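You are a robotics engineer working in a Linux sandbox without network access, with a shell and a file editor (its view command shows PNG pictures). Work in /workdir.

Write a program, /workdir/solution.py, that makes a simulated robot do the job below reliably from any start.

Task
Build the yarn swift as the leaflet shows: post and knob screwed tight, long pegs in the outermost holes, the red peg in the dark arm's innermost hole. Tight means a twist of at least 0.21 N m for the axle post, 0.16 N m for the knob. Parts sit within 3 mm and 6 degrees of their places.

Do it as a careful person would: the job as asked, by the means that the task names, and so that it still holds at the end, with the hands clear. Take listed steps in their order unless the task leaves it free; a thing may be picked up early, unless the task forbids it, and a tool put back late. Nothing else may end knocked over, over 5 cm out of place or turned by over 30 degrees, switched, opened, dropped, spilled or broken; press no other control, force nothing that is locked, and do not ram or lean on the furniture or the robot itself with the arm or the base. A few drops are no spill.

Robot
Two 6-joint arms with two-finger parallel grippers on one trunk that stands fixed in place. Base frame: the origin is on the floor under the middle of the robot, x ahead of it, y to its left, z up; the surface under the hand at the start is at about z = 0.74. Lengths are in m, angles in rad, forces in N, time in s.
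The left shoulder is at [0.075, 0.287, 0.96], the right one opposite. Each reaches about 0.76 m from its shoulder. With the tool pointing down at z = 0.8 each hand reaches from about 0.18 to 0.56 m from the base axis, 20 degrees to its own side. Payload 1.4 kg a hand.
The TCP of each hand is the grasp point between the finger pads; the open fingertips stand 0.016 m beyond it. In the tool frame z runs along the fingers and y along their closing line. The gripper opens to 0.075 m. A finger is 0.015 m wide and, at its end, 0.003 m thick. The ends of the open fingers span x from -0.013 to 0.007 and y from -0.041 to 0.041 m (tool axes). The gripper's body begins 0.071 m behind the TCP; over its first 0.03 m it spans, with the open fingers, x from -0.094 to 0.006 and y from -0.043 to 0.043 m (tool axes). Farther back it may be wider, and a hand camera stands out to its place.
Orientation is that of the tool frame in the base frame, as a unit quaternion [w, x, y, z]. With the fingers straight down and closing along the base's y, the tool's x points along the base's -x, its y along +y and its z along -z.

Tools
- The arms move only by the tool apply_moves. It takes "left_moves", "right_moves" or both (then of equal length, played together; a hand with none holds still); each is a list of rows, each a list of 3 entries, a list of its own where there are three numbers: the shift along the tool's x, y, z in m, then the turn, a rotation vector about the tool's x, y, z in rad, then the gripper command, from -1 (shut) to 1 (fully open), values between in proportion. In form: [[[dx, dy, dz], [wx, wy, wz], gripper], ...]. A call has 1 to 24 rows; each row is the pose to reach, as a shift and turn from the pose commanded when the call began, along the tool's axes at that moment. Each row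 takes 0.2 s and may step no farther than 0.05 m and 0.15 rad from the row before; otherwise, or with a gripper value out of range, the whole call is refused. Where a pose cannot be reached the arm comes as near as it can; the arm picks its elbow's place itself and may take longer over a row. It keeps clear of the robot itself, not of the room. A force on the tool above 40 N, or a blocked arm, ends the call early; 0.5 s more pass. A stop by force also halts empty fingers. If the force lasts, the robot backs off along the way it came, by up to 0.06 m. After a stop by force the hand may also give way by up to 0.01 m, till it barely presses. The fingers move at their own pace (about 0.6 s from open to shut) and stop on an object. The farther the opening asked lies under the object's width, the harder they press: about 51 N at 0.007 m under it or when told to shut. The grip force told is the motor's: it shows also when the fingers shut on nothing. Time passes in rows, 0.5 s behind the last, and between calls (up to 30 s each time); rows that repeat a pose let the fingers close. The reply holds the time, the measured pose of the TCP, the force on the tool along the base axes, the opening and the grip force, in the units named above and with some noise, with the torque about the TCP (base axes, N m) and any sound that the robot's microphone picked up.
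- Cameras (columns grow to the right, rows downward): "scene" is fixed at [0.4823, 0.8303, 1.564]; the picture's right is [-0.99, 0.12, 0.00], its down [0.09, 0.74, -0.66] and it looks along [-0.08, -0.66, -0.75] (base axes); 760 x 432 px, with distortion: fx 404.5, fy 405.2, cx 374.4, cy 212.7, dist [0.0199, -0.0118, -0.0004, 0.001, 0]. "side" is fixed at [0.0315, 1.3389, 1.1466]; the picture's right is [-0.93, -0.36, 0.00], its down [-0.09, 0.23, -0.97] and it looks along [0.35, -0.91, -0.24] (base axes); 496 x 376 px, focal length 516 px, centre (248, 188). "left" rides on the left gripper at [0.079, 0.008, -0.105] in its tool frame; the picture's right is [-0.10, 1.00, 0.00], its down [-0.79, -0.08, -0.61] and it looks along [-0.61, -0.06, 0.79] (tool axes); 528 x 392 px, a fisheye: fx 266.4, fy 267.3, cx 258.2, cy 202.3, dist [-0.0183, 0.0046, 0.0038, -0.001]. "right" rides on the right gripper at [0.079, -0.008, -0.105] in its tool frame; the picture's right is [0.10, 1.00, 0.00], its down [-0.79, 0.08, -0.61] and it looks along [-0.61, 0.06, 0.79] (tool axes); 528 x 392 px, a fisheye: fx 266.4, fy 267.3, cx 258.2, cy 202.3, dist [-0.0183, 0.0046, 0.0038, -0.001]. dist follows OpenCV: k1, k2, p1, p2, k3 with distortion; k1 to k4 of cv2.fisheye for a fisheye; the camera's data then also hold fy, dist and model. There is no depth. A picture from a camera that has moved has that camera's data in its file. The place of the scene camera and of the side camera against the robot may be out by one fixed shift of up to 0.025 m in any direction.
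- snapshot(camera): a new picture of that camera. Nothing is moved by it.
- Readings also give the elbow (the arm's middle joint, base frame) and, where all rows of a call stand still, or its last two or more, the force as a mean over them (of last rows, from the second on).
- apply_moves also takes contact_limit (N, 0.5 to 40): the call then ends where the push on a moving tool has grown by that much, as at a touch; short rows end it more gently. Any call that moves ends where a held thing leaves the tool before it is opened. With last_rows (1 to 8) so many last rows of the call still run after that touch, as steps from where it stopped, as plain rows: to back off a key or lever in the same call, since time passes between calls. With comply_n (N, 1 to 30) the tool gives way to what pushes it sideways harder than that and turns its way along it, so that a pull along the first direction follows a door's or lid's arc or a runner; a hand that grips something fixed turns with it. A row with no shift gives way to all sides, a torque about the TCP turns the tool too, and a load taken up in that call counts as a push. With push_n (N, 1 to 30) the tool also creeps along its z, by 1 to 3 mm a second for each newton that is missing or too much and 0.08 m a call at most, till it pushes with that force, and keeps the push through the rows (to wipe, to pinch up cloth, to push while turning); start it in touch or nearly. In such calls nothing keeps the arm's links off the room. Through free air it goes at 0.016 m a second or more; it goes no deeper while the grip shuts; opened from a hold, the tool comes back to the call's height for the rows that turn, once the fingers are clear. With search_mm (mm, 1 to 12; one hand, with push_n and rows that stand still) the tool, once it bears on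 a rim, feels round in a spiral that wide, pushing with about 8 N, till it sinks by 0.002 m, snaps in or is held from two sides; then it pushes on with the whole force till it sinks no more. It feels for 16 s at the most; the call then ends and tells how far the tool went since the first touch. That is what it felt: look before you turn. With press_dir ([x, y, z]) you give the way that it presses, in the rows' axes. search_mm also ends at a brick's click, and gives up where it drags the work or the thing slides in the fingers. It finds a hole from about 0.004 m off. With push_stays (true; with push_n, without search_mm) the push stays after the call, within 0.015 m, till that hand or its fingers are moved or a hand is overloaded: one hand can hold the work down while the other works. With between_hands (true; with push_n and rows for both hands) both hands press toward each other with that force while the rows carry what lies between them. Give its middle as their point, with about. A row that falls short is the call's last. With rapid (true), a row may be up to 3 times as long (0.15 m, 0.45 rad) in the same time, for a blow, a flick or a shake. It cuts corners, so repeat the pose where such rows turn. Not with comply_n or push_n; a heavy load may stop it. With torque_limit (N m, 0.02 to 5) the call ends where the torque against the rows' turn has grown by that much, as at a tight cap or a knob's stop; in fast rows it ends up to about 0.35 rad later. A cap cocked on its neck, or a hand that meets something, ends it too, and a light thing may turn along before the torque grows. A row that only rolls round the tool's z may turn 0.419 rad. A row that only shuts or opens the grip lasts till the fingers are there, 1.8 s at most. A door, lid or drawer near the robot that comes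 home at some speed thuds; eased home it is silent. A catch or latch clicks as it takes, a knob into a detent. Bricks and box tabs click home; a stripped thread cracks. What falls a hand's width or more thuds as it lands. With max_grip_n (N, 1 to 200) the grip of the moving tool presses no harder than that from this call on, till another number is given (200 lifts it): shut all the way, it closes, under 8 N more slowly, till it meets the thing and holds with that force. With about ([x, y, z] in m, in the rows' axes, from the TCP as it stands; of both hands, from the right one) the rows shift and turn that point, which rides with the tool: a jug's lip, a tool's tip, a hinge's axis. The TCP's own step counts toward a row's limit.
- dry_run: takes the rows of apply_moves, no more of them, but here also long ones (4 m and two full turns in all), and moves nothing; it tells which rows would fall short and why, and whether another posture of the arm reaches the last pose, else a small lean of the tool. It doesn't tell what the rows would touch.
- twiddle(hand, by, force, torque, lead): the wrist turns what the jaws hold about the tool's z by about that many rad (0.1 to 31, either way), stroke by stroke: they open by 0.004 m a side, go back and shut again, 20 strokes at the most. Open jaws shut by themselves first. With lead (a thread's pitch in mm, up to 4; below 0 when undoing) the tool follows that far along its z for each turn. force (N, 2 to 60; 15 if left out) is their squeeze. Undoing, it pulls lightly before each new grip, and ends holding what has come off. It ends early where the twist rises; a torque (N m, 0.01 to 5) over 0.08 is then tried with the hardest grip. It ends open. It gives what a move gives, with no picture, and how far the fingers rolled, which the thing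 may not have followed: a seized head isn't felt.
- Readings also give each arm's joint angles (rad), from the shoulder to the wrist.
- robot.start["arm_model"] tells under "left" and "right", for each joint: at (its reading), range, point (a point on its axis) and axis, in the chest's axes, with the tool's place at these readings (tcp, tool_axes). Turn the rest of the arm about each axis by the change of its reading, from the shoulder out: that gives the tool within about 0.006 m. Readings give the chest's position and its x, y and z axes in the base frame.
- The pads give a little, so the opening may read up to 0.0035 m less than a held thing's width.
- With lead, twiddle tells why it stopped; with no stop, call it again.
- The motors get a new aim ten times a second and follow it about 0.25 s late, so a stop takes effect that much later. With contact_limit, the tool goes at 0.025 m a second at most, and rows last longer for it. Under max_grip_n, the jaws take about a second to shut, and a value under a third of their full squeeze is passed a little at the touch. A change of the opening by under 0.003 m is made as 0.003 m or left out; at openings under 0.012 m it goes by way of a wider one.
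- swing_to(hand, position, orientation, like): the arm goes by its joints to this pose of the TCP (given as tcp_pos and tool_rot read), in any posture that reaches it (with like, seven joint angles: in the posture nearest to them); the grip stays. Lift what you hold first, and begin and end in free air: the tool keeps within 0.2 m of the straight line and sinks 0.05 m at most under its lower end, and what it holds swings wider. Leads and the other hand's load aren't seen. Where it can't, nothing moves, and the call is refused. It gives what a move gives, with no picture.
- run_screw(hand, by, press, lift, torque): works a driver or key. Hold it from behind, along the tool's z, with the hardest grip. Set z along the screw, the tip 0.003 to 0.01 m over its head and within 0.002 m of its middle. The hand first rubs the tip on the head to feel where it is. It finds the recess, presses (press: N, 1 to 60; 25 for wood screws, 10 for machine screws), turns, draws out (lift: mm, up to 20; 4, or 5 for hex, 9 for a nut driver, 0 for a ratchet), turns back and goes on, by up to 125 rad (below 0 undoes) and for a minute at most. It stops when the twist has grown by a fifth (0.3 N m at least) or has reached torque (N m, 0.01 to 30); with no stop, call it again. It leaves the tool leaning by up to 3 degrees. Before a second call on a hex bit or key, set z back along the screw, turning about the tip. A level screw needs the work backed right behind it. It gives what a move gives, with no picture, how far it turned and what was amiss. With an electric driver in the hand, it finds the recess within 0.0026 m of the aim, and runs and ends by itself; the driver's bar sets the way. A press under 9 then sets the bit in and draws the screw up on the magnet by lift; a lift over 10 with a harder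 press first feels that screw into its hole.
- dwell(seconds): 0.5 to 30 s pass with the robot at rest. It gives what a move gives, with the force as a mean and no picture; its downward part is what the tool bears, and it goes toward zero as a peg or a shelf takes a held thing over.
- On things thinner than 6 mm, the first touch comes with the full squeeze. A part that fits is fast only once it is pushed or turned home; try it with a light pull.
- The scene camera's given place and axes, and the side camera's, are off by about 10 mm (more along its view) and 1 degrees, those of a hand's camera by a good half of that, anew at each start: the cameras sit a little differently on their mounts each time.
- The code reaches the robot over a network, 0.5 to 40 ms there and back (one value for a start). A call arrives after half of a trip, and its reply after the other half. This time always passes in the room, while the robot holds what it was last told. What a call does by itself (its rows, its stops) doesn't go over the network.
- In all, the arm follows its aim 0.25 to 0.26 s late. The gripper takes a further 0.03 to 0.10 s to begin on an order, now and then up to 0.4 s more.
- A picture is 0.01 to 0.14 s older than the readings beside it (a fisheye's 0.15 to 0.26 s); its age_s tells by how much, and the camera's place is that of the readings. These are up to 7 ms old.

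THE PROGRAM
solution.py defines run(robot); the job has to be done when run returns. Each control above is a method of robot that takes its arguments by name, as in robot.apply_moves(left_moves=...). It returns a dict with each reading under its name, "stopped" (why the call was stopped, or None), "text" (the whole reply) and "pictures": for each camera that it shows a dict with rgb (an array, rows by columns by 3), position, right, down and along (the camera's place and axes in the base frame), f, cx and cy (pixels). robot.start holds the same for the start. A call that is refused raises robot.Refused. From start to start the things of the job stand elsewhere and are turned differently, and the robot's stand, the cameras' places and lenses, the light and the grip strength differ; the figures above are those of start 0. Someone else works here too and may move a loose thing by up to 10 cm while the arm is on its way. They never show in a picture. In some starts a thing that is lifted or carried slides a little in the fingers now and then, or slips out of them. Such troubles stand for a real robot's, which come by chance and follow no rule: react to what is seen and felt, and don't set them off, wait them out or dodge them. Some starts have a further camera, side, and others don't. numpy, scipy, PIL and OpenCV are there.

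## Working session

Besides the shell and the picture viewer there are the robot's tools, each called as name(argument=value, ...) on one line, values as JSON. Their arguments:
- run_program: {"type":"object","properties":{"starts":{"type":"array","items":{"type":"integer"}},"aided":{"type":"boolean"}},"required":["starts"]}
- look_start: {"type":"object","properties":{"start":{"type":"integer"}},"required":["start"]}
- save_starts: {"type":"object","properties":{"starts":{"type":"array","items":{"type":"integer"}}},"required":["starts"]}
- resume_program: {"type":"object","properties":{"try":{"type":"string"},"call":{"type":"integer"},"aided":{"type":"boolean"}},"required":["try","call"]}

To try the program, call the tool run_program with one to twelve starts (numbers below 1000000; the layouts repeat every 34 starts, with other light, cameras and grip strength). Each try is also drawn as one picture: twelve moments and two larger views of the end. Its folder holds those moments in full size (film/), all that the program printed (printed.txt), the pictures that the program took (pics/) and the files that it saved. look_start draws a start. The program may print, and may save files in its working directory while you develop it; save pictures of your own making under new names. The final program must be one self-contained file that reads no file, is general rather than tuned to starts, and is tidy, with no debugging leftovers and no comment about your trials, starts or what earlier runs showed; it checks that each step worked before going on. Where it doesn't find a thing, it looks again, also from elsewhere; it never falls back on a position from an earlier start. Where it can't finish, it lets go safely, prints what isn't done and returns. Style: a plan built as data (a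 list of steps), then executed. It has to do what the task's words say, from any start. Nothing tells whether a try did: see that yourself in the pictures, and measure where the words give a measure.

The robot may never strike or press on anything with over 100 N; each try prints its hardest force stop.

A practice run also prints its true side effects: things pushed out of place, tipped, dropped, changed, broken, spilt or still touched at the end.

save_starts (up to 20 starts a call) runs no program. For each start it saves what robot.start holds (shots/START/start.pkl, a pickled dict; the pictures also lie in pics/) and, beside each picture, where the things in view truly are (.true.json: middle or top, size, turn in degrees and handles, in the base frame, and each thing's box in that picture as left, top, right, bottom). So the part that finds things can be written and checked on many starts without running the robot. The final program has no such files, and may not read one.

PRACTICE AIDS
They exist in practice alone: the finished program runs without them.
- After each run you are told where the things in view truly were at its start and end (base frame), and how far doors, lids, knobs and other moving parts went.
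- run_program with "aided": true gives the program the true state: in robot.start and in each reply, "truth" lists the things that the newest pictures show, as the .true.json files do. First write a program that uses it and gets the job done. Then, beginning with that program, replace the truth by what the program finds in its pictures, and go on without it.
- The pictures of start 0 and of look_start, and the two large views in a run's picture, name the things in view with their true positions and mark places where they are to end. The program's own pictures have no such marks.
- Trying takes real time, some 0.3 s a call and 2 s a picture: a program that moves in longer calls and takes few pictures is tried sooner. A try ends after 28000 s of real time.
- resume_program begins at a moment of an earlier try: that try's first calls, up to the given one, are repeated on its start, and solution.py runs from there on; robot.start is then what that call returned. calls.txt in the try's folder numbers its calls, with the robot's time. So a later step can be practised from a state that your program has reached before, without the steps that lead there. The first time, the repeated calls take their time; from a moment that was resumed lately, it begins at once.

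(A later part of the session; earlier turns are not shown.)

```bash
cd /workdir; cat src/a_geom.py src/b_arm.py src/c_shapes.py
```

```text
"""Builds the yarn swift with two arms, guided by the cameras on the hands.

One Kalman filter holds the poses of all parts and the calibration of both arms; every
picture corrects it by the edges of the parts. A sampling planner chooses hands, grasps,
places to regrasp and paths. The job itself is the list of steps at the end of the file.
"""
import math
from collections import namedtuple

import cv2
import numpy as np
from scipy import linalg, ndimage
from scipy.spatial.transform import Rotation


class Trouble(Exception):
    """Something didn't go as planned; the step may be tried again."""


# ---------------------------------------------------------------- geometry

X, Y, Z = np.eye(3)
DOWN = np.diag([-1.0, 1.0, -1.0])
PI = math.pi
DEG = PI / 180
MM = 0.001
TABLE = 0.74


def unit(v):
    v = np.asarray(v, float)
    return v / (np.linalg.norm(v, axis=-1, keepdims=True) + 1e-12)


def norm(v):
    return np.linalg.norm(v, axis=-1)


def wrap(angle, period=2 * PI):
    return (angle + period / 2) % period - period / 2


def rot(vector):
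    return cv2.Rodrigues(np.asarray(vector, float))[0]


def rotvec(matrix):
    return Rotation.from_matrix(matrix[..., :3, :3]).as_rotvec()


def spins(axis, angles):
    """Rotation matrices about axis 0, 1 or 2, for any number of angles."""
    a, b = (axis + 1) % 3, (axis + 2) % 3
    matrix = np.zeros(np.shape(angles) + (3, 3))
    matrix[..., axis, axis] = 1
    matrix[..., a, a] = matrix[..., b, b] = np.cos(angles)
    matrix[..., b, a] = np.sin(angles)
    matrix[..., a, b] = -np.sin(angles)
    return matrix


def frame(position=(0, 0, 0), axes=np.eye(3)):
    pose = np.zeros(np.broadcast_shapes(np.shape(position)[:-1], axes.shape[:-2]) + (4, 4))
    pose[..., :3, :3], pose[..., :3, 3], pose[..., 3, 3] = axes, position, 1
    return pose


def inv(pose):
    back = pose[..., :3, :3].swapaxes(-1, -2)
    return frame(-(back @ pose[..., :3, 3:])[..., 0], back)


def apply(pose, points):
    points = np.asarray(points, float)
    if points.ndim == 1:
        return pose[..., :3, :3] @ points + pose[..., :3, 3]
    return points @ pose[..., :3, :3].swapaxes(-1, -2) + pose[..., None, :3, 3]


def heading(pose):
    return math.atan2(pose[1, 0], pose[0, 0])


def lean(pose):
    """Angle between a frame's z axis and the vertical."""
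    return math.acos(np.clip(pose[2, 2], -1, 1))


def nudge(pose, twist):
    """Shift a frame and turn it about its own origin, both along the outer axes."""
    return frame(pose[:3, 3] + twist[:3], rot(twist[3:]) @ pose[:3, :3])


def offset(pose, other):
    """The twist that nudges pose onto other."""
    return np.r_[other[:3, 3] - pose[:3, 3], rotvec(other[:3, :3] @ pose[:3, :3].T)]


def shifted(pose, shift):
    return frame(pose[..., :3, 3] + shift, pose[..., :3, :3])


def turned(pose, point, vector):
    """Turn a frame about a point."""
    turn = rot(vector)
    return frame(point + turn @ (pose[:3, 3] - point), turn @ pose[:3, :3])


def carry(source, target):
    """Matrix that restates a twist about one point as a twist about another."""
    x, y, z = np.asarray(target) - source
    matrix = np.eye(6)
    matrix[:3, 3:] = [[0, z, -y], [-z, 0, x], [y, -x, 0]]
    return matrix


def both(pose):
    """Matrix that takes a twist from a frame's own axes to the outer ones."""
    return np.kron(np.eye(2), pose[:3, :3])


def tool_axes(yaw, tilt=0.0, roll=0.0):
    """Fingers down, swung forward by tilt toward the heading yaw, then rolled."""
    return spins(2, yaw) @ spins(1, -np.asarray(tilt)) @ DOWN @ spins(2, roll)


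def strung(start, end, spacing):
    count = max(2, 1 + math.ceil(norm(np.subtract(end, start)) / spacing))
    return np.linspace(start, end, count)


def distance_to(points, solid):
    """Signed distance to an upright box with rounded corners: centre, half sizes, radius."""
    beyond = np.abs(points - solid[:3]) - solid[3:6]
    x, y = beyond[..., 0] + solid[6], beyond[..., 1] + solid[6]
    side = np.hypot(np.maximum(x, 0), np.maximum(y, 0)) + np.minimum(np.maximum(x, y), 0) - solid[6]
    top = beyond[..., 2]
    return np.hypot(np.maximum(side, 0), np.maximum(top, 0)) + np.minimum(np.maximum(side, top), 0)


# ---------------------------------------------------------------- the robot's build

SIDES = {"left": 1, "right": -1}
UPPER_ARM, FOREARM, CRANK = 0.264, math.hypot(0.245, 0.06), math.atan2(0.06, 0.245)
WRIST_DROP = 0.074
WRIST_TO_TCP = np.array([0.044, 0, 0.1663])
LOWEST = np.array([-2.583, -1.536, 0.035, -1.536, 0.035, -2.059])
HIGHEST = np.array([3.019, 2.059, 3.054, 1.536, 3.107, 2.059])
FULL_GAP = 0.075
SHELF = np.array([-0.04, 0, 0.8275, 0.2, 0.45, 0.0275, 0])
MOUNTS = {
    1: frame((0.0793, 0.008, -0.105), rot([-0.4964, -0.5476, 1.6013])),
    -1: frame((0.0793, -0.008, -0.105), rot([-0.5335, -0.4841, 1.4150])),
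}
# Outline of the two fingers as a hand's camera sees it: x, distance behind the pad, z.
FINGER_OUTLINES = MM * np.array([
    [[-79.9, 4.17, -68.2], [-17.5, -0.13, 0.33], [-4.33, -0.23, 14.64], [7.66, 0.87, 16.46],
     [6.54, 7.13, -12.78], [6.47, 24.38, -53.98], [6.1, 25.15, -62.8]],
    [[-65.8, 3.33, -52.4], [-12.8, -0.1, 6.02], [1.98, -0.08, 16.02], [6.48, 2.2, 16.09],
     [6.18, 7.61, -12.46], [5.66, 23.65, -50.02], [4.05, 24.89, -67.3]]])
# Balls that fill a finger (y counts from its pad) and the rest of a hand: x, y, z, radius.
FINGER_BALLS = MM * np.array(
    [(x, y, z, r) for xs, y, z, r in [
        ((-2, 4), 1.5, 13.5, 3), ((-10, 2), 2.5, 4, 4), ((-20, -9, 2), 3, -8, 5),
        ((-34, -17, -1), 6, -25, 7), ((-48, -26, -4), 10, -42, 10),
        ((-63, -35, -7), 13, -60, 13)] for x in xs])
BODY_BALLS = MM * np.array(
    [(x, y, -87, 18) for x in (-78, -44, -10) for y in (-28, 0, 28)]
    + [(-44, 0, -125, 40), (-44, 0, -166, 40), (-85, 0, -166, 35),
       (15, 0, -125, 18), (50, 0, -125, 18), (88, 0, -117, 23)])
# Balls along the links: from which joint, how far toward the next, radius.
LINK_BALLS = [(3, 0, 0.045), (2, 0.75, 0.04), (2, 0.5, 0.045), (2, 0.25, 0.05), (2, 0, 0.05),
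              (1, 0.7, 0.045), (1, 0.35, 0.045), (1, 0, 0.055), (0, 0, 0.055)]
# Masses of the links, placed in the same way.
LINK_MASSES = [(1, 0.49, 1.2), (2, 0.49, 1.0), (3, 0.3, 0.45), (4, 0, 0.4)]


def forward(side, joints):
    """Tool frames, and points and directions of the six joints' axes, for joint angles."""
    slew, shoulder, elbow, pitch, yaw, roll = np.moveaxis(joints, -1, 0)
    plane = spins(2, -side * slew)
    out = plane[..., 0]

    def link(length, angle):
        return length * (np.sin(angle)[..., None] * out + np.cos(angle)[..., None] * Z)

    slope = shoulder + elbow + pitch - PI
    root = np.array([0.06, 0.3 * side, 0.96]) + 0 * out
    points = [root - 0.06 * Z, root + 0.02 * out]
    points.append(points[-1] + link(UPPER_ARM, shoulder))
    points.append(points[-1] + link(FOREARM, shoulder + elbow - CRANK))
    points += [points[-1] - link(WRIST_DROP, slope)] * 2
    pitched = plane @ spins(1, slope)
    yawed = pitched @ spins(0, side * (yaw - PI / 2))
    axes = yawed @ spins(2, side * roll) @ DOWN
    ways = [-side * plane[..., 2]] + [plane[..., 1]] * 3
    ways += [side * pitched[..., 0], side * yawed[..., 2]]
    return (frame(points[-1] + axes @ WRIST_TO_TCP, axes),
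            np.stack(points, -2), np.stack(ways, -2))


def backward(side, tools):
    """Joint angles for tool frames, and the cosine of the elbow's bend (over 1: too far)."""
    wrist = apply(tools, -WRIST_TO_TCP) - [0.06, 0.3 * side, 0.96]
    bearing = np.arctan2(wrist[..., 1], wrist[..., 0])
    axes = spins(2, -bearing) @ tools[..., :3, :3]
    yaw = np.arcsin(np.clip(axes[..., 1, 2], -1, 1))
    slope = np.arctan2(-axes[..., 0, 2], -axes[..., 2, 2])
    out = norm(wrist[..., :2]) - 0.02 + WRIST_DROP * np.sin(slope)
    up = wrist[..., 2] + WRIST_DROP * np.cos(slope)
    stretch = (out ** 2 + up ** 2 - UPPER_ARM ** 2 - FOREARM ** 2) / (2 * UPPER_ARM * FOREARM)
    bend = np.arccos(np.clip(stretch, -1, 1))
    shoulder = np.arctan2(out, up) - np.arctan2(FOREARM * np.sin(bend),
                                                UPPER_ARM + FOREARM * np.cos(bend))
    rest = spins(0, -yaw) @ spins(1, -slope) @ axes @ DOWN
    joints = [-side * bearing, shoulder, bend + CRANK, slope + PI - shoulder - bend - CRANK,
              PI / 2 + side * yaw, side * np.arctan2(rest[..., 1, 0], rest[..., 0, 0])]
    return np.stack(joints, -1), stretch


def along_links(points, table):
    return np.stack([points[..., i, :] * (1 - share) + points[..., i + 1, :] * share
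                     for i, share, _ in table], -2)


def gravity_torques(side, joints):
    tools, points, ways = forward(side, joints)
    centres = np.concatenate([along_links(points, LINK_MASSES),
                              apply(tools, [[-0.039, 0, -0.086]])], -2)
    weights = 9.81 * np.array([mass for _, _, mass in LINK_MASSES] + [0.6])
    borne = np.arange(5) + 1 >= np.arange(6)[:, None]
    levers = ((centres[..., None, :, :] - points[..., None, :]) * (borne * weights)[..., None]).sum(-2)
    return (ways * np.cross(levers, -Z)).sum(-1)


def joint_jacobian(side, joints):
    tool, points, ways = forward(side, joints)
    return np.r_[np.cross(ways, tool[:3, 3] - points).T, ways.T]


def hand_balls(gap):
    finger = FINGER_BALLS + [0, gap / 2, 0, 0]
    return np.r_[finger, finger * [1, -1, 1, 1], BODY_BALLS]


# ---------------------------------------------------------------- the parts' shapes

EDGE_SPACING = 3 * MM
# Colours against the table's: log blue/red, log green/red and log brightness.
Colour = namedtuple("Colour", "mean spread")
WOOD = Colour((-1.03, -0.44, -0.02), (0.13, 0.08, 0.45))
WALNUT = Colour((-0.8, -0.44, -0.45), (0.13, 0.08, 0.3))
BEECH = Colour((-0.89, -0.38, 0.15), (0.12, 0.07, 0.4))
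MAPLE = Colour((-0.69, -0.28, 0.42), (0.1, 0.06, 0.35))
WHITE = Colour((-0.42, -0.19, 0.55), (0.1, 0.07, 0.3))
BLACK = Colour((-0.37, -0.18, -0.8), (0.14, 0.1, 0.4))
RED = Colour((-1.55, -1.28, -0.65), (0.35, 0.3, 0.5))
BLUE = Colour((0, 0, -0.1), (0.12, 0.08, 0.5))
LYING = spins(1, PI / 2)
# A way to rest on the table: the pose over the middle of the footprint, the footprint's length
# (0 for a round one) and width, and two heights between which the part fills it.
Stance = namedtuple("Stance", "pose length width heights")


class Shape:
    """Edges to look for and solids to avoid. The origin is the middle of the underside."""

    def __init__(self, colour):
        self.colour = colour
        self.edges, self.flanks, self.heads, self.solids, self.balls = [], [], [], [], []

    def line(self, start, end, face, other_face):
        count = max(2, int(norm(end - start) / EDGE_SPACING))
        for share in (np.arange(count) + 0.5) / count:
            self.edges.append([start + share * (end - start), unit(end - start), face, other_face])

    def ring(self, centre, radius, face, is_hole=False):
        count = max(10, int(2 * PI * radius / EDGE_SPACING))
        for turn in spins(2, np.arange(count) * 2 * PI / count):
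            self.edges.append([centre + radius * turn[:, 0], turn[:, 1], face,
                               face if is_hole else turn[:, 0]])

    def finish(self):
        self.edges, self.solids, self.balls = map(np.array, (self.edges, self.solids, self.balls))
        top = (self.solids[:, 2] + self.solids[:, 5]).max()
        sides = (np.abs(self.solids[:, :2]) + self.solids[:, 3:5]).max(0)
        self.bounds = np.r_[0, 0, top / 2, sides, top / 2, 0]

    def seen_from(self, eye):
        """Points on the edges that face the eye, their ways, outward sides and outline flags."""
        points, ways, face, other_face = self.edges.transpose(1, 0, 2)
        first, second = (((eye - points) * n).sum(1) > 0 for n in (face, other_face))
        kept = first | second
        found = [(points[kept], ways[kept], (face + other_face)[kept], (first ^ second)[kept])]
        for radius, low, high in self.flanks:
            if radius < norm(eye[:2]):
                heights = strung(low * Z, high * Z, EDGE_SPACING)[1:-1]
                for sign in (1, -1):
                    angle = math.atan2(eye[1], eye[0]) + sign * math.acos(radius / norm(eye[:2]))
                    out = spins(2, angle)[:, 0] + 0 * heights
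                    found.append((heights + radius * out, Z + 0 * out, out,
                                  np.full(len(out), radius > 4 * MM)))
        for radius, height in self.heads:
            sight = unit(eye - height * Z)
            across, angles = unit(np.cross(Z, sight)), np.linspace(0.2, PI - 0.2, 8)[:, None]
            out = np.cos(angles) * across + np.sin(angles) * np.cross(sight, across)
            found.append((height * Z + radius * out, np.cross(sight, out), out, np.ones(8, bool)))
        return [np.concatenate(column) for column in zip(*found)]


def hidden_by(solids, eye, points, slack=0.4 * MM):
    """Which lines of sight pass through one of the solids."""
    ray = points - eye
    ray = np.where(np.abs(ray) < 1e-9, 1e-9, ray)
    hidden = np.zeros(len(points), bool)
    for solid in solids:
        start = eye - solid[:3]
        a, b = (slack - solid[3:6] - start) / ray, (solid[3:6] - slack - start) / ray
        enter, leave = np.minimum(a, b).max(1), np.maximum(a, b).min(1)
        if solid[6]:
            square, cross = (ray[:, :2] ** 2).sum(1), ray[:, :2] @ start[:2]
            root = np.sqrt(np.maximum(
                0, cross ** 2 - square * (start[:2] @ start[:2] - (solid[6] - slack) ** 2)))
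            enter = np.maximum(enter, (-cross - root) / square)
            leave = np.minimum(leave, (-cross + root) / square)
        hidden |= (enter < leave) & (enter < 1) & (leave > 0)
    return hidden


class Bar(Shape):
    """A bar along x with a half-lap notch in its top (1), its underside (-1) or neither."""
    round = False

    def __init__(self, colour, length, width, height, notch=0, holes=(), stud=0.0):
        super().__init__(colour)
        self.length, self.width, self.height = length, width, height
        end, side, middle = length / 2, width / 2, height / 2
        cut = [(side, height), (side, middle), (-side, middle), (-side, height)] if notch else []
        profile = [(-end, 0), (end, 0), (end, height)] + cut + [(-end, height)]
        if notch < 0:
            profile = [(-x, height - z) for x, z in profile]
        corners = np.array([(x, 0, z) for x, z in profile])
        faces = unit(np.cross(Y, np.roll(corners, -1, 0) - corners))
        for i, corner in enumerate(corners):
            self.line(corner - side * Y, corner + side * Y, faces[i - 1], faces[i])
            for way in (Y, -Y):
                self.line(corners[i - 1] + side * way, corner + side * way, faces[i - 1], way)
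        for x, radius in holes:
            self.ring(x * X + (middle if notch > 0 and x == 0 else height) * Z, radius, Z, True)
        self.solids = [(0, 0, middle, end, side, middle, 0)]
        if notch:
            self.solids = [(sign * (end + side) / 2, 0, middle, (end - side) / 2, side, middle, 0)
                           for sign in (1, -1)]
            self.solids.append((0, 0, middle - notch * middle / 2, end, side, middle / 2, 0))
        if stud:
            self.solids.append((0, 0, stud / 2, 4 * MM, 4 * MM, stud / 2, 4 * MM))
        for y in (side - middle, middle - side):
            self.balls += [(x, y, middle, middle) for x in strung([middle - end], [end - middle], 0.02)[:, 0]]
        self.stances = [Stance(frame(), length, width, (2 * MM, height - 2 * MM))]
        self.finish()


class Turned(Shape):
    """A part that is round about z: sections of radius, lower and upper end; a ball as head."""
    round = True

    def __init__(self, colour, sections, hole=0.0, head=0.0):
        super().__init__(colour)
        self.height = sections[-1][2] + 2 * head
        for radius, low, high in sections:
            self.flanks.append((radius, low, high))
            self.solids.append((0, 0, (low + high) / 2, radius, radius, (high - low) / 2, radius))
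            if radius > 4 * MM and colour is not BLACK:
                self.ring(low * Z, radius, -Z)
            if radius > 4 * MM and not head:
                self.ring(high * Z, radius, Z)
            size = min(radius, (high - low) / 2)
            rim = spins(2, np.arange(8 if size < radius else 1) * PI / 4)[..., 0] * (radius - size)
            for height in np.unique(strung([low + size], [high - size], 0.012)):
                self.balls += [(x, y, height, size) for x, y, _ in rim]
        if hole:
            self.ring(self.height * Z, hole, Z, True)
        if head:
            self.heads.append((head, self.height - head))
            self.balls.append((0, 0, self.height - head, head))
            self.solids.append((0, 0, self.height - head) + (0.75 * head,) * 4)
        radius, low, high = max(sections)
        self.width, self.body = 2 * radius, (low, high)
        self.stances = [Stance(frame(), 0, self.width, (low + MM, high - MM))]
        if self.height > self.width:
            self.stances.append(Stance(frame((-(low + high) / 2, 0, radius), LYING), high - low,
                                       self.width, (0.6 * radius, 1.4 * radius)))
        self.finish()


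OUTER_HOLE, INNER_HOLE = 0.19, 0.075
ARM_HOLES = [(0, 4.5 * MM)] + [(sign * x, 5 * MM) for sign in (1, -1) for x in (OUTER_HOLE, 0.16, 0.13)]
BASE = Bar(WOOD, 0.3, 0.04, 0.024, 1, stud=0.036)
FOOT = Bar(WOOD, 0.3, 0.04, 0.024, -1, [(0, 4.5 * MM)])
DARK_ARM = Bar(WALNUT, 0.42, 0.032, 0.02, 1, ARM_HOLES + [(INNER_HOLE, 5 * MM)])
LIGHT_ARM = Bar(MAPLE, 0.42, 0.032, 0.02, -1, ARM_HOLES)
HOLDER = Bar(BEECH, 0.27, 0.05, 0.022)
WASHER = Turned(WHITE, [(0.02, 0, 0.008)], 4.5 * MM)
KNOB = Turned(BLACK, [(0.0167, 0, 0.02)], 4 * MM)
POST = Turned(WOOD, [(0.015, 0, 0.045), (0.0038, 0.045, 0.0945)])
LONG_PEG = Turned(WOOD, [(0.0045, 0, 0.017), (0.008, 0.017, 0.102)], head=0.0075)
RED_PEG = Turned(RED, [(0.0045, 0, 0.017), (0.008, 0.017, 0.052)], head=0.0075)
```

```bash
cd /workdir; cat src/d_view.py src/e_world.py
```

```text
# ---------------------------------------------------------------- pictures

Match = namedtuple("Match", "colour pixels normals flows rows reach shifts strength weights outline")


def sample(image, pixels, beyond=None):
    pixels = pixels.astype(np.float32)
    border = cv2.BORDER_REPLICATE if beyond is None else cv2.BORDER_CONSTANT
    return cv2.remap(image, pixels[..., 0], pixels[..., 1], cv2.INTER_LINEAR,
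                     borderMode=border, borderValue=beyond or 0)


def tones_of(image):
    red, green, blue = np.log(image + 6.0).transpose(2, 0, 1)
    return np.dstack([blue - red, green - red, (red + green + blue) / 3]).astype(np.float32)


def table_tone(picture):
    tones = tones_of(cv2.blur(picture["rgb"], (5, 5))).reshape(-1, 3)
    tones = tones[tones[:, 2] > 3.6]
    return np.median(tones[tones[:, 0] > np.percentile(tones[:, 0], 97) - 0.15], 0)


class Fingers:
    """The fingers' outline, which tells how the camera sits on the hand."""
    colour = Colour((-0.39, -0.19, -0.85), (0.16, 0.1, 0.45))

    def __init__(self, side, gap):
        self.signs = (-side, side)
        self.outlines = [(outline + gap / 2 * Y) * [1, sign, 1]
                         for outline, sign in zip(FINGER_OUTLINES, self.signs)]

    def seen_from(self, eye):
        found = []
        for outline, sign in zip(self.outlines, self.signs):
            for start, end in zip(outline[:5], outline[1:6]):
                points = strung(start, end, EDGE_SPACING)[1:-1]
                points = points[points[:, 2] > -0.045]
                ways = unit(end - start) + 0 * points
                found.append((points, ways, sign * np.cross(eye - points, ways),
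                              np.ones(len(points), bool)))
        return [np.concatenate(column) for column in zip(*found)]


class View:
    """A picture from the fisheye on a hand, with the robot's own body masked out."""

    def __init__(self, picture, arm, other_arm):
        self.arm, self.joints, self.camera = arm, arm.joints, arm.camera.pose
        self.image = cv2.GaussianBlur(picture["rgb"].astype(np.float32), (0, 0), 0.6)
        self.tones = tones_of(self.image) - arm.table_tone
        self.focal = np.array([picture["f"], picture["fy"]])
        self.centre = np.array([picture["cx"], picture["cy"]])
        self.lens = np.r_[np.asarray(picture["dist"])[3::-1], 1]
        self.fingers = Fingers(arm.side, arm.gap)
        self.robot_balls = np.r_[other_arm.balls(), arm.balls()[-4:]]
        self.maps = {}
        self.mask_robot()

    def project(self, points):
        """Pixels of points given in the camera's frame."""
        radius = norm(points[..., :2]) + 1e-12
        angle = np.minimum(np.arctan2(radius, points[..., 2]), 1.5)
        scale = angle * np.polyval(self.lens, angle ** 2) / radius
        return points[..., :2] * scale[..., None] * self.focal + self.centre

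    def mask_robot(self):
        height, width = self.image.shape[:2]
        clear = np.zeros((height, width), np.uint8)
        cv2.circle(clear, self.centre.astype(int).tolist(), 262, 1, -1)
        clear[:3] = clear[:, :3] = clear[:, -3:] = clear[-3:] = 0
        from_tool = inv(self.arm.camera.local)
        feet = []
        for outline in self.fingers.outlines:
            points = np.concatenate([np.linspace(a, b, 6) for a, b in zip(outline, outline[1:])])
            pixels = self.project(apply(from_tool, points)).round().astype(np.int32)
            cv2.fillPoly(clear, [pixels], 0)
            cv2.polylines(clear, [pixels], True, 0, 7)
            feet.append(pixels[[0, -1]])
        (left, top), right = np.min(feet, (0, 1)), np.max(feet, (0, 1))[0]
        clear[top - 4:, left - 12:right + 12] = 0
        clear[top + 30:] = 0
        centres = apply(inv(self.arm.camera.pose), self.robot_balls[:, :3])
        sizes = self.focal[0] * 1.3 * (self.robot_balls[:, 3] + 0.006) / norm(centres)
        for pixel, size in zip(self.project(centres), sizes):
            cv2.circle(clear, pixel.astype(int).tolist(), int(size), 0, -1)
        self.clear = clear.astype(np.float32)

    def distance(self, points):
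        """How far off the points are, counted the farther the more of them are masked."""
        local = apply(inv(self.camera), points)
        return norm(local).mean() / (0.01 + sample(self.clear, self.project(local)[None], 0).mean())

    def likeness(self, colour):
        if colour not in self.maps:
            away = (self.tones - np.float32(colour.mean)) / np.float32(colour.spread)
            self.maps[colour] = 1 / (1 + ((away ** 2).sum(2) / 4) ** 3)
        return self.maps[colour]

    def match(self, shape, pose, screens, spread, limit):
        """Looks for a shape's edges across their expected places.

        spread is the covariance of the pose against the camera and limit the widest search in
        pixels. The rows of the result tell how far each edge shifts for a twist of the shape.
        """
        camera = self.arm.camera.pose
        to_camera = inv(camera) @ pose
        points, ways, outward, outline = shape.seen_from(inv(to_camera)[:3, 3])
        pixels = self.project(apply(to_camera, points))
        kept = sample(self.clear, pixels[None], 0)[0] > (-1 if shape is self.fingers else 0.9)
        for solids, to_screen in screens:
            if kept.any():
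                kept[kept] = ~hidden_by(solids, apply(to_screen, camera[:3, 3]),
                                        apply(to_screen @ pose, points[kept]))
        if kept.sum() < 6:
            return None
        points, ways, outward, outline, pixels = (
            column[kept] for column in (points, ways, outward, outline, pixels))
        slopes = (self.project(apply(to_camera, points)[:, None] + 1e-5 * camera[:3, :3])
                  - pixels[:, None]) / 1e-5
        tangents, outs = (np.einsum("ij,ijk->ik", v @ pose[:3, :3].T, slopes) for v in (ways, outward))
        normals = unit(tangents[:, ::-1] * [-1, 1])
        normals *= np.where((normals * outs).sum(1) < 0, -1, 1)[:, None]
        flows = np.concatenate([slopes, np.cross((points @ pose[:3, :3].T)[..., None], slopes, axis=1)], 1)
        rows = np.einsum("ijk,ik->ij", flows, normals)
        reach = np.minimum(limit, 1.7 + 3 * np.sqrt(np.abs((rows @ spread * rows).sum(1))))
        shifts, strength = self.edges_near(pixels, normals, reach, outline, shape.colour)
        weights = np.minimum(1, norm(tangents) * EDGE_SPACING / 3) * (outline | (reach < 4.5))
        return Match(shape.colour, pixels, normals, flows, rows, reach, shifts, strength, weights, outline)

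    def inside(self, colour):
        return 0.65 * self.likeness(colour) + 0.35 * (1 - self.likeness(BLUE))

    def contrast(self, match, twists, blur):
        """For each twist, how well the outline would part the shape's colour from the rest."""
        chosen = np.flatnonzero(match.outline)[::2]
        if not len(chosen):
            return 0
        pixels = match.pixels[chosen] + np.tensordot(twists, match.flows[chosen], (1, 1))
        inside = cv2.GaussianBlur(self.inside(match.colour), (0, 0), blur)
        step = blur * match.normals[chosen]
        return 2 * (sample(inside, pixels - step) - sample(inside, pixels + step)) @ match.weights[chosen]

    def edges_near(self, pixels, normals, reach, outline, colour):
        """Signed distances along the normals to the best edge, and its strength (0: none)."""
        half = math.ceil(2 * reach.max()) + 4
        places = np.arange(-half, half + 1) / 2
        across = pixels[:, None] + places[:, None] * normals[:, None]
        profile = sample(self.image, across)
        slope = norm(profile[:, 4:-2] - profile[:, 2:-4]) / (3 + 0.025 * norm(profile).mean(1))[:, None]
        inside = sample(self.inside(colour), across)
        leaves = 0.1 + np.maximum(0, inside[:, :-8] - inside[:, 8:])
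        places, middle = places[4:-4], slope[:, 1:-1]
        peaks = (middle >= slope[:, :-2]) & (middle >= slope[:, 2:]) & (middle > 1)
        peaks &= np.abs(places) <= reach[:, None]
        score = peaks * np.sqrt(middle) * np.exp(-0.6 * (places / reach[:, None]) ** 2)
        best = (score * np.where(outline[:, None], leaves, 1)).argmax(1)
        before, at, after = (slope[np.arange(len(best)), best + i] for i in range(3))
        fine = np.clip((before - after) / np.minimum(before - 2 * at + after, -1e-6), -1, 1)
        return places[best] + fine / 4, at * peaks.any(1)


# ---------------------------------------------------------------- what is believed to be where

def spread(shift, turn):
    """Six standard deviations from those of the shift in mm and the turn in degrees."""
    return np.r_[np.broadcast_to(shift, 3) * MM, np.broadcast_to(turn, 3) * DEG]


ANYWHERE = spread(30, 20)
ON_TABLE = spread((np.inf, np.inf, 0.1), (0.05, 0.05, np.inf))
# What all edges of a part in one picture may be off by together.
PICTURE_BIAS = np.diag(spread(0.15, 0.06) ** 2)


class Arm:
    """An arm's readings, and the errors that lie between them and its true pose."""
    # Rows: stand (shift, turn); then by joint: zero, give under torque, backlash, passing slack.
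    USUAL = np.array([spread(0, (0, -0.75, 0)), np.zeros(6), DEG * np.array([0, 0.06, 0.05, 0.4, 0.7, 0]),
                      DEG * np.array([-0.11, -0.03, -0.03, 0, 0, 0]), np.zeros(6)])
    DOUBT = np.array([spread(10, 0.35), spread(6, 2.8), DEG * np.array([0, 0.03, 0.04, 0.3, 0.4, 0]),
                      spread(0.8, 0.04), spread(1.2, 0.13)])

    def __init__(self, name):
        self.name, self.side = name, SIDES[name]
        self.parent, self.state = None, self.USUAL
        self.joints, self.drift = None, np.zeros(6)
        self.gap, self.table_tone, self.camera = FULL_GAP, None, None

    def correct(self, step):
        self.state = self.state + step.reshape(5, 6)

    def stand(self):
        pivot = frame((0.06, 0.3 * self.side, 0.9))
        return nudge(pivot, self.state[0]) @ inv(pivot)

    def true_joints(self, joints):
        _, zero, give, backlash, slack = self.state
        return joints + zero + give * gravity_torques(self.side, joints) + backlash * self.drift + slack

    def tool_at(self, joints):
        return self.stand() @ forward(self.side, self.true_joints(joints))[0]

    def joints_for(self, tools):
        """Joint readings that put the true tool at these frames, and the stretch it takes."""
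        joints, stretch = backward(self.side, inv(self.stand()) @ tools)
        return 2 * joints - self.true_joints(joints), stretch

    @property
    def pose(self):
        return self.tool_at(self.joints)

    def jacobian(self, size):
        by_joint = joint_jacobian(self.side, self.true_joints(self.joints))
        matrix = np.zeros((6, size))
        matrix[:, self.span] = np.hstack([
            carry((0.06, 0.3 * self.side, 0.9), self.pose[:3, 3]), by_joint,
            by_joint * gravity_torques(self.side, self.joints), by_joint * self.drift, by_joint])
        return matrix

    def balls(self, joints=None, gap=None):
        """Balls that fill the hand and then the links, for one posture or many."""
        joints = self.joints if joints is None else joints
        tools, points, _ = forward(self.side, self.true_joints(joints))
        hand = hand_balls(self.gap if gap is None else gap)
        centres = np.concatenate([apply(tools, hand[:, :3]), along_links(points, LINK_BALLS)], -2)
        radii = np.r_[hand[:, 3], [radius for _, _, radius in LINK_BALLS]]
        return np.concatenate([apply(self.stand(), centres), 0 * centres[..., :1] + radii[:, None]], -1)


class Body:
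    """A part or a camera. Its state is its pose in its parent: an arm, a part or the room."""

    def __init__(self, name, shape=None, parent=None, local=None):
        self.name, self.shape, self.parent, self.state = name, shape, parent, local

    @property
    def local(self):
        return self.state

    @property
    def pose(self):
        return self.parent.pose @ self.state if self.parent else self.state

    @property
    def root(self):
        return self.parent.root if isinstance(self.parent, Body) and self.parent.shape else self

    def correct(self, step):
        if self.state is not None:
            self.state = nudge(self.state, step)

    def jacobian(self, size):
        matrix = np.zeros((6, size))
        matrix[:, self.span] = np.eye(6)
        if self.parent is None:
            return matrix
        outer = self.parent.pose
        return both(outer) @ matrix + carry(outer[:3, 3], apply(outer, self.state[:3, 3])) @ self.parent.jacobian(size)


class World:
    """A Kalman filter over both arms, their cameras and all parts."""

    def __init__(self, shapes):
        self.arms = {name: Arm(name) for name in SIDES}
        self.parts = {name: Body(name, shape) for name, shape in shapes.items()}
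        self.members, self.cov, self.random = [], np.zeros((0, 0)), np.random.default_rng(0)
        for arm in self.arms.values():
            arm.camera = Body("camera", parent=arm, local=MOUNTS[arm.side])
            self.enrol(arm, Arm.DOUBT.ravel())
            self.enrol(arm.camera, spread((4, 4, 5.5), 0.4))
        for part in self.parts.values():
            self.enrol(part, ANYWHERE)

    def enrol(self, member, doubt):
        member.span = slice(len(self.cov), len(self.cov) + len(doubt))
        self.members.append(member)
        self.cov = linalg.block_diag(self.cov, np.diag(doubt ** 2))

    def known(self):
        return [part for part in self.parts.values() if part.root.state is not None]

    def other(self, arm):
        return next(other for other in self.arms.values() if other is not arm)

    def held_by(self, arm):
        return next((part for part in self.parts.values() if part.parent is arm), None)

    def remember(self):
        return self.cov.copy(), [(member.parent, member.state) for member in self.members]

    def recall(self, memory):
        self.cov = memory[0].copy()
        for member, (parent, state) in zip(self.members, memory[1]):
            member.parent, member.state = parent, state

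    def correct(self, step):
        for member in self.members:
            member.correct(step[member.span])

    def move_arm(self, arm, joints):
        """Takes new joint readings; the slack seen at the old ones fades with the way gone."""
        change = joints - (joints if arm.joints is None else arm.joints)
        arm.joints, arm.drift = joints, np.clip(arm.drift + change / 0.003, -1, 1)
        kept = np.exp(-np.abs(change) / 0.15 - norm(change) / 1.5 - 0.01)
        slack = np.arange(arm.span.stop - 6, arm.span.stop)
        arm.state = arm.state * np.r_[np.ones((4, 6)), [kept]]
        self.cov[slack] *= kept[:, None]
        self.cov[:, slack] *= kept
        self.cov[slack, slack] += Arm.DOUBT[4] ** 2 * (1 - kept ** 2)

    def revisit(self, view):
        """Takes an arm back, in thought, to where a picture was taken."""
        if view.arm.joints is not view.joints:
            self.move_arm(view.arm, view.joints)

    def forget(self, part):
        part.parent = part.state = None

    def put(self, part, parent, local, doubt):
        """Forgets what was known of a part and starts from a new guess."""
        part.parent, part.state = parent, local
        self.cov[part.span] = self.cov[:, part.span] = 0
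        self.loosen(part, doubt)

    def loosen(self, part, doubt):
        self.cov[part.span, part.span] += np.diag(doubt ** 2)

    def attach(self, part, parent):
        """Lets a part ride on another parent from where it is now."""
        size, pose = len(self.cov), part.pose
        change, rows = np.eye(size), part.jacobian(size)
        if parent is not None:
            rows = both(parent.pose).T @ (rows - carry(parent.pose[:3, 3], pose[:3, 3]) @ parent.jacobian(size))
            pose = inv(parent.pose) @ pose
        change[part.span] = rows
        part.parent, part.state, self.cov = parent, pose, change @ self.cov @ change.T

    def pin(self, part, local, doubt):
        """Takes it as measured that a part has this pose in its parent, where doubt is finite."""
        used = np.isfinite(doubt)
        index = np.arange(part.span.start, part.span.stop)[used]
        gain = self.cov[:, index] @ np.linalg.inv(self.cov[np.ix_(index, index)] + np.diag(doubt[used] ** 2))
        self.correct(gain @ offset(part.local, local)[used])
        self.cov = self.cov - gain @ self.cov[index]

    def against(self, part, other):
        """Jacobian of a part's twist against another member, in the room's axes."""
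        size = len(self.cov)
        return part.jacobian(size) - carry(other.pose[:3, 3], part.pose[:3, 3]) @ other.jacobian(size)

    def matches(self, view, targets, limit):
        screens = [([SHELF], frame())] + [(part.shape.solids, inv(part.pose)) for part in self.known()]
        found = {}
        for target in targets:
            link = self.against(target, view.arm.camera)
            shape, hiding = (view.fingers, []) if target is view.arm else (target.shape, screens)
            match = view.match(shape, target.pose, hiding, link @ self.cov @ link.T, limit)
            if match:
                found[target] = match, link
        return found

    def rough_fit(self, view, found):
        """Searches at random for the best step in those ways in which the doubt spans pixels."""
        links = np.vstack([link for _, link in found.values()])
        values, vectors = np.linalg.eigh(links @ self.cov @ links.T)
        steps = self.cov @ links.T @ vectors[:, values > 1e-10] / np.sqrt(values[values > 1e-10])
        effects = [match.rows @ link @ steps / math.sqrt(len(match.rows)) for match, link in found.values()]
        _, sizes, ways = np.linalg.svd(np.vstack(effects), full_matrices=False)
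        steps = steps @ ways[sizes > min(1.0, sizes[0] / 2)][:10].T
        mean, scatter = np.zeros(steps.shape[1]), 1.5 * np.eye(steps.shape[1])
        for blur in (6, 4, 3, 2):
            draws = self.random.multivariate_normal(mean, scatter, 1200)
            scores = sum(view.contrast(match, draws @ (link @ steps).T, blur) for match, link in found.values())
            best = draws[np.argsort(0.25 * (draws ** 2).sum(1) - scores)[:25]]
            mean, scatter = best[:10].mean(0), np.cov(best.T) + 0.02 * scatter
        return steps @ mean

    def fit(self, view, targets):
        """Corrects the belief by the targets' edges, searching ever closer to them."""
        total, limit, final = np.zeros(len(self.cov)), 7.0, None
        found = self.matches(view, targets, 10.0)
        if any(np.median(match.reach) > 7 for match, _ in found.values()):
            total = self.rough_fit(view, found)
            self.correct(total)
        while found := self.matches(view, targets, limit):
            links = np.vstack([link for _, link in found.values()])
            shared, start = self.cov @ links.T, total
            for _ in range(3):
                terms = [self.weigh(match, link @ (total - start)) for match, link in found.values()]
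                weight = linalg.block_diag(*[term[0] for term in terms])
                blend = np.linalg.inv(np.eye(len(links)) + weight @ links @ shared)
                total = shared @ blend @ (np.concatenate([term[1] for term in terms]) + weight @ links @ total)
            self.correct(total - start)
            final = shared @ blend @ weight @ shared.T
            if limit <= 2:
                break
            limit = max(2.0, 0.7 * max(match.reach.max() for match, _ in found.values()))
        if final is not None:
            self.cov = self.cov - (final + final.T) / 2
        view.camera = view.arm.camera.pose

    @staticmethod
    def weigh(match, twist):
        """Information in a match about the twist, and its pull, with outliers toned down."""
        misses = match.shifts - match.rows @ twist
        scale = np.maximum(0.8, match.reach / 2.5)
        weights = match.weights * (match.strength > 0) / (1 + (misses / scale) ** 2) ** 2 / scale ** 2
        information = match.rows.T @ (match.rows * weights[:, None])
        soften = np.linalg.inv(np.eye(6) + information @ PICTURE_BIAS)
        return soften @ information, soften @ match.rows.T @ (weights * misses)

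    def support(self, view, targets):
        """For the targets in view: the share of their outline that is there, and its length."""
        shares = {}
        for target, (match, _) in self.matches(view, targets, 2.0).items():
            hit = (match.strength > 0) & (np.abs(match.shifts) < 1.2)
            ways = unit(match.rows[:, :3]) * np.sqrt(match.weights * match.outline)[:, None]
            weakest = linalg.eigvalsh(ways[hit].T @ ways[hit] + 1.5 * np.eye(3), ways.T @ ways + 1.5 * np.eye(3))[0]
            length = (ways ** 2).sum()
            shares[target] = min((ways[hit] ** 2).sum() / (length + 1e-9), 1.3 * weakest), length
        return shares
```

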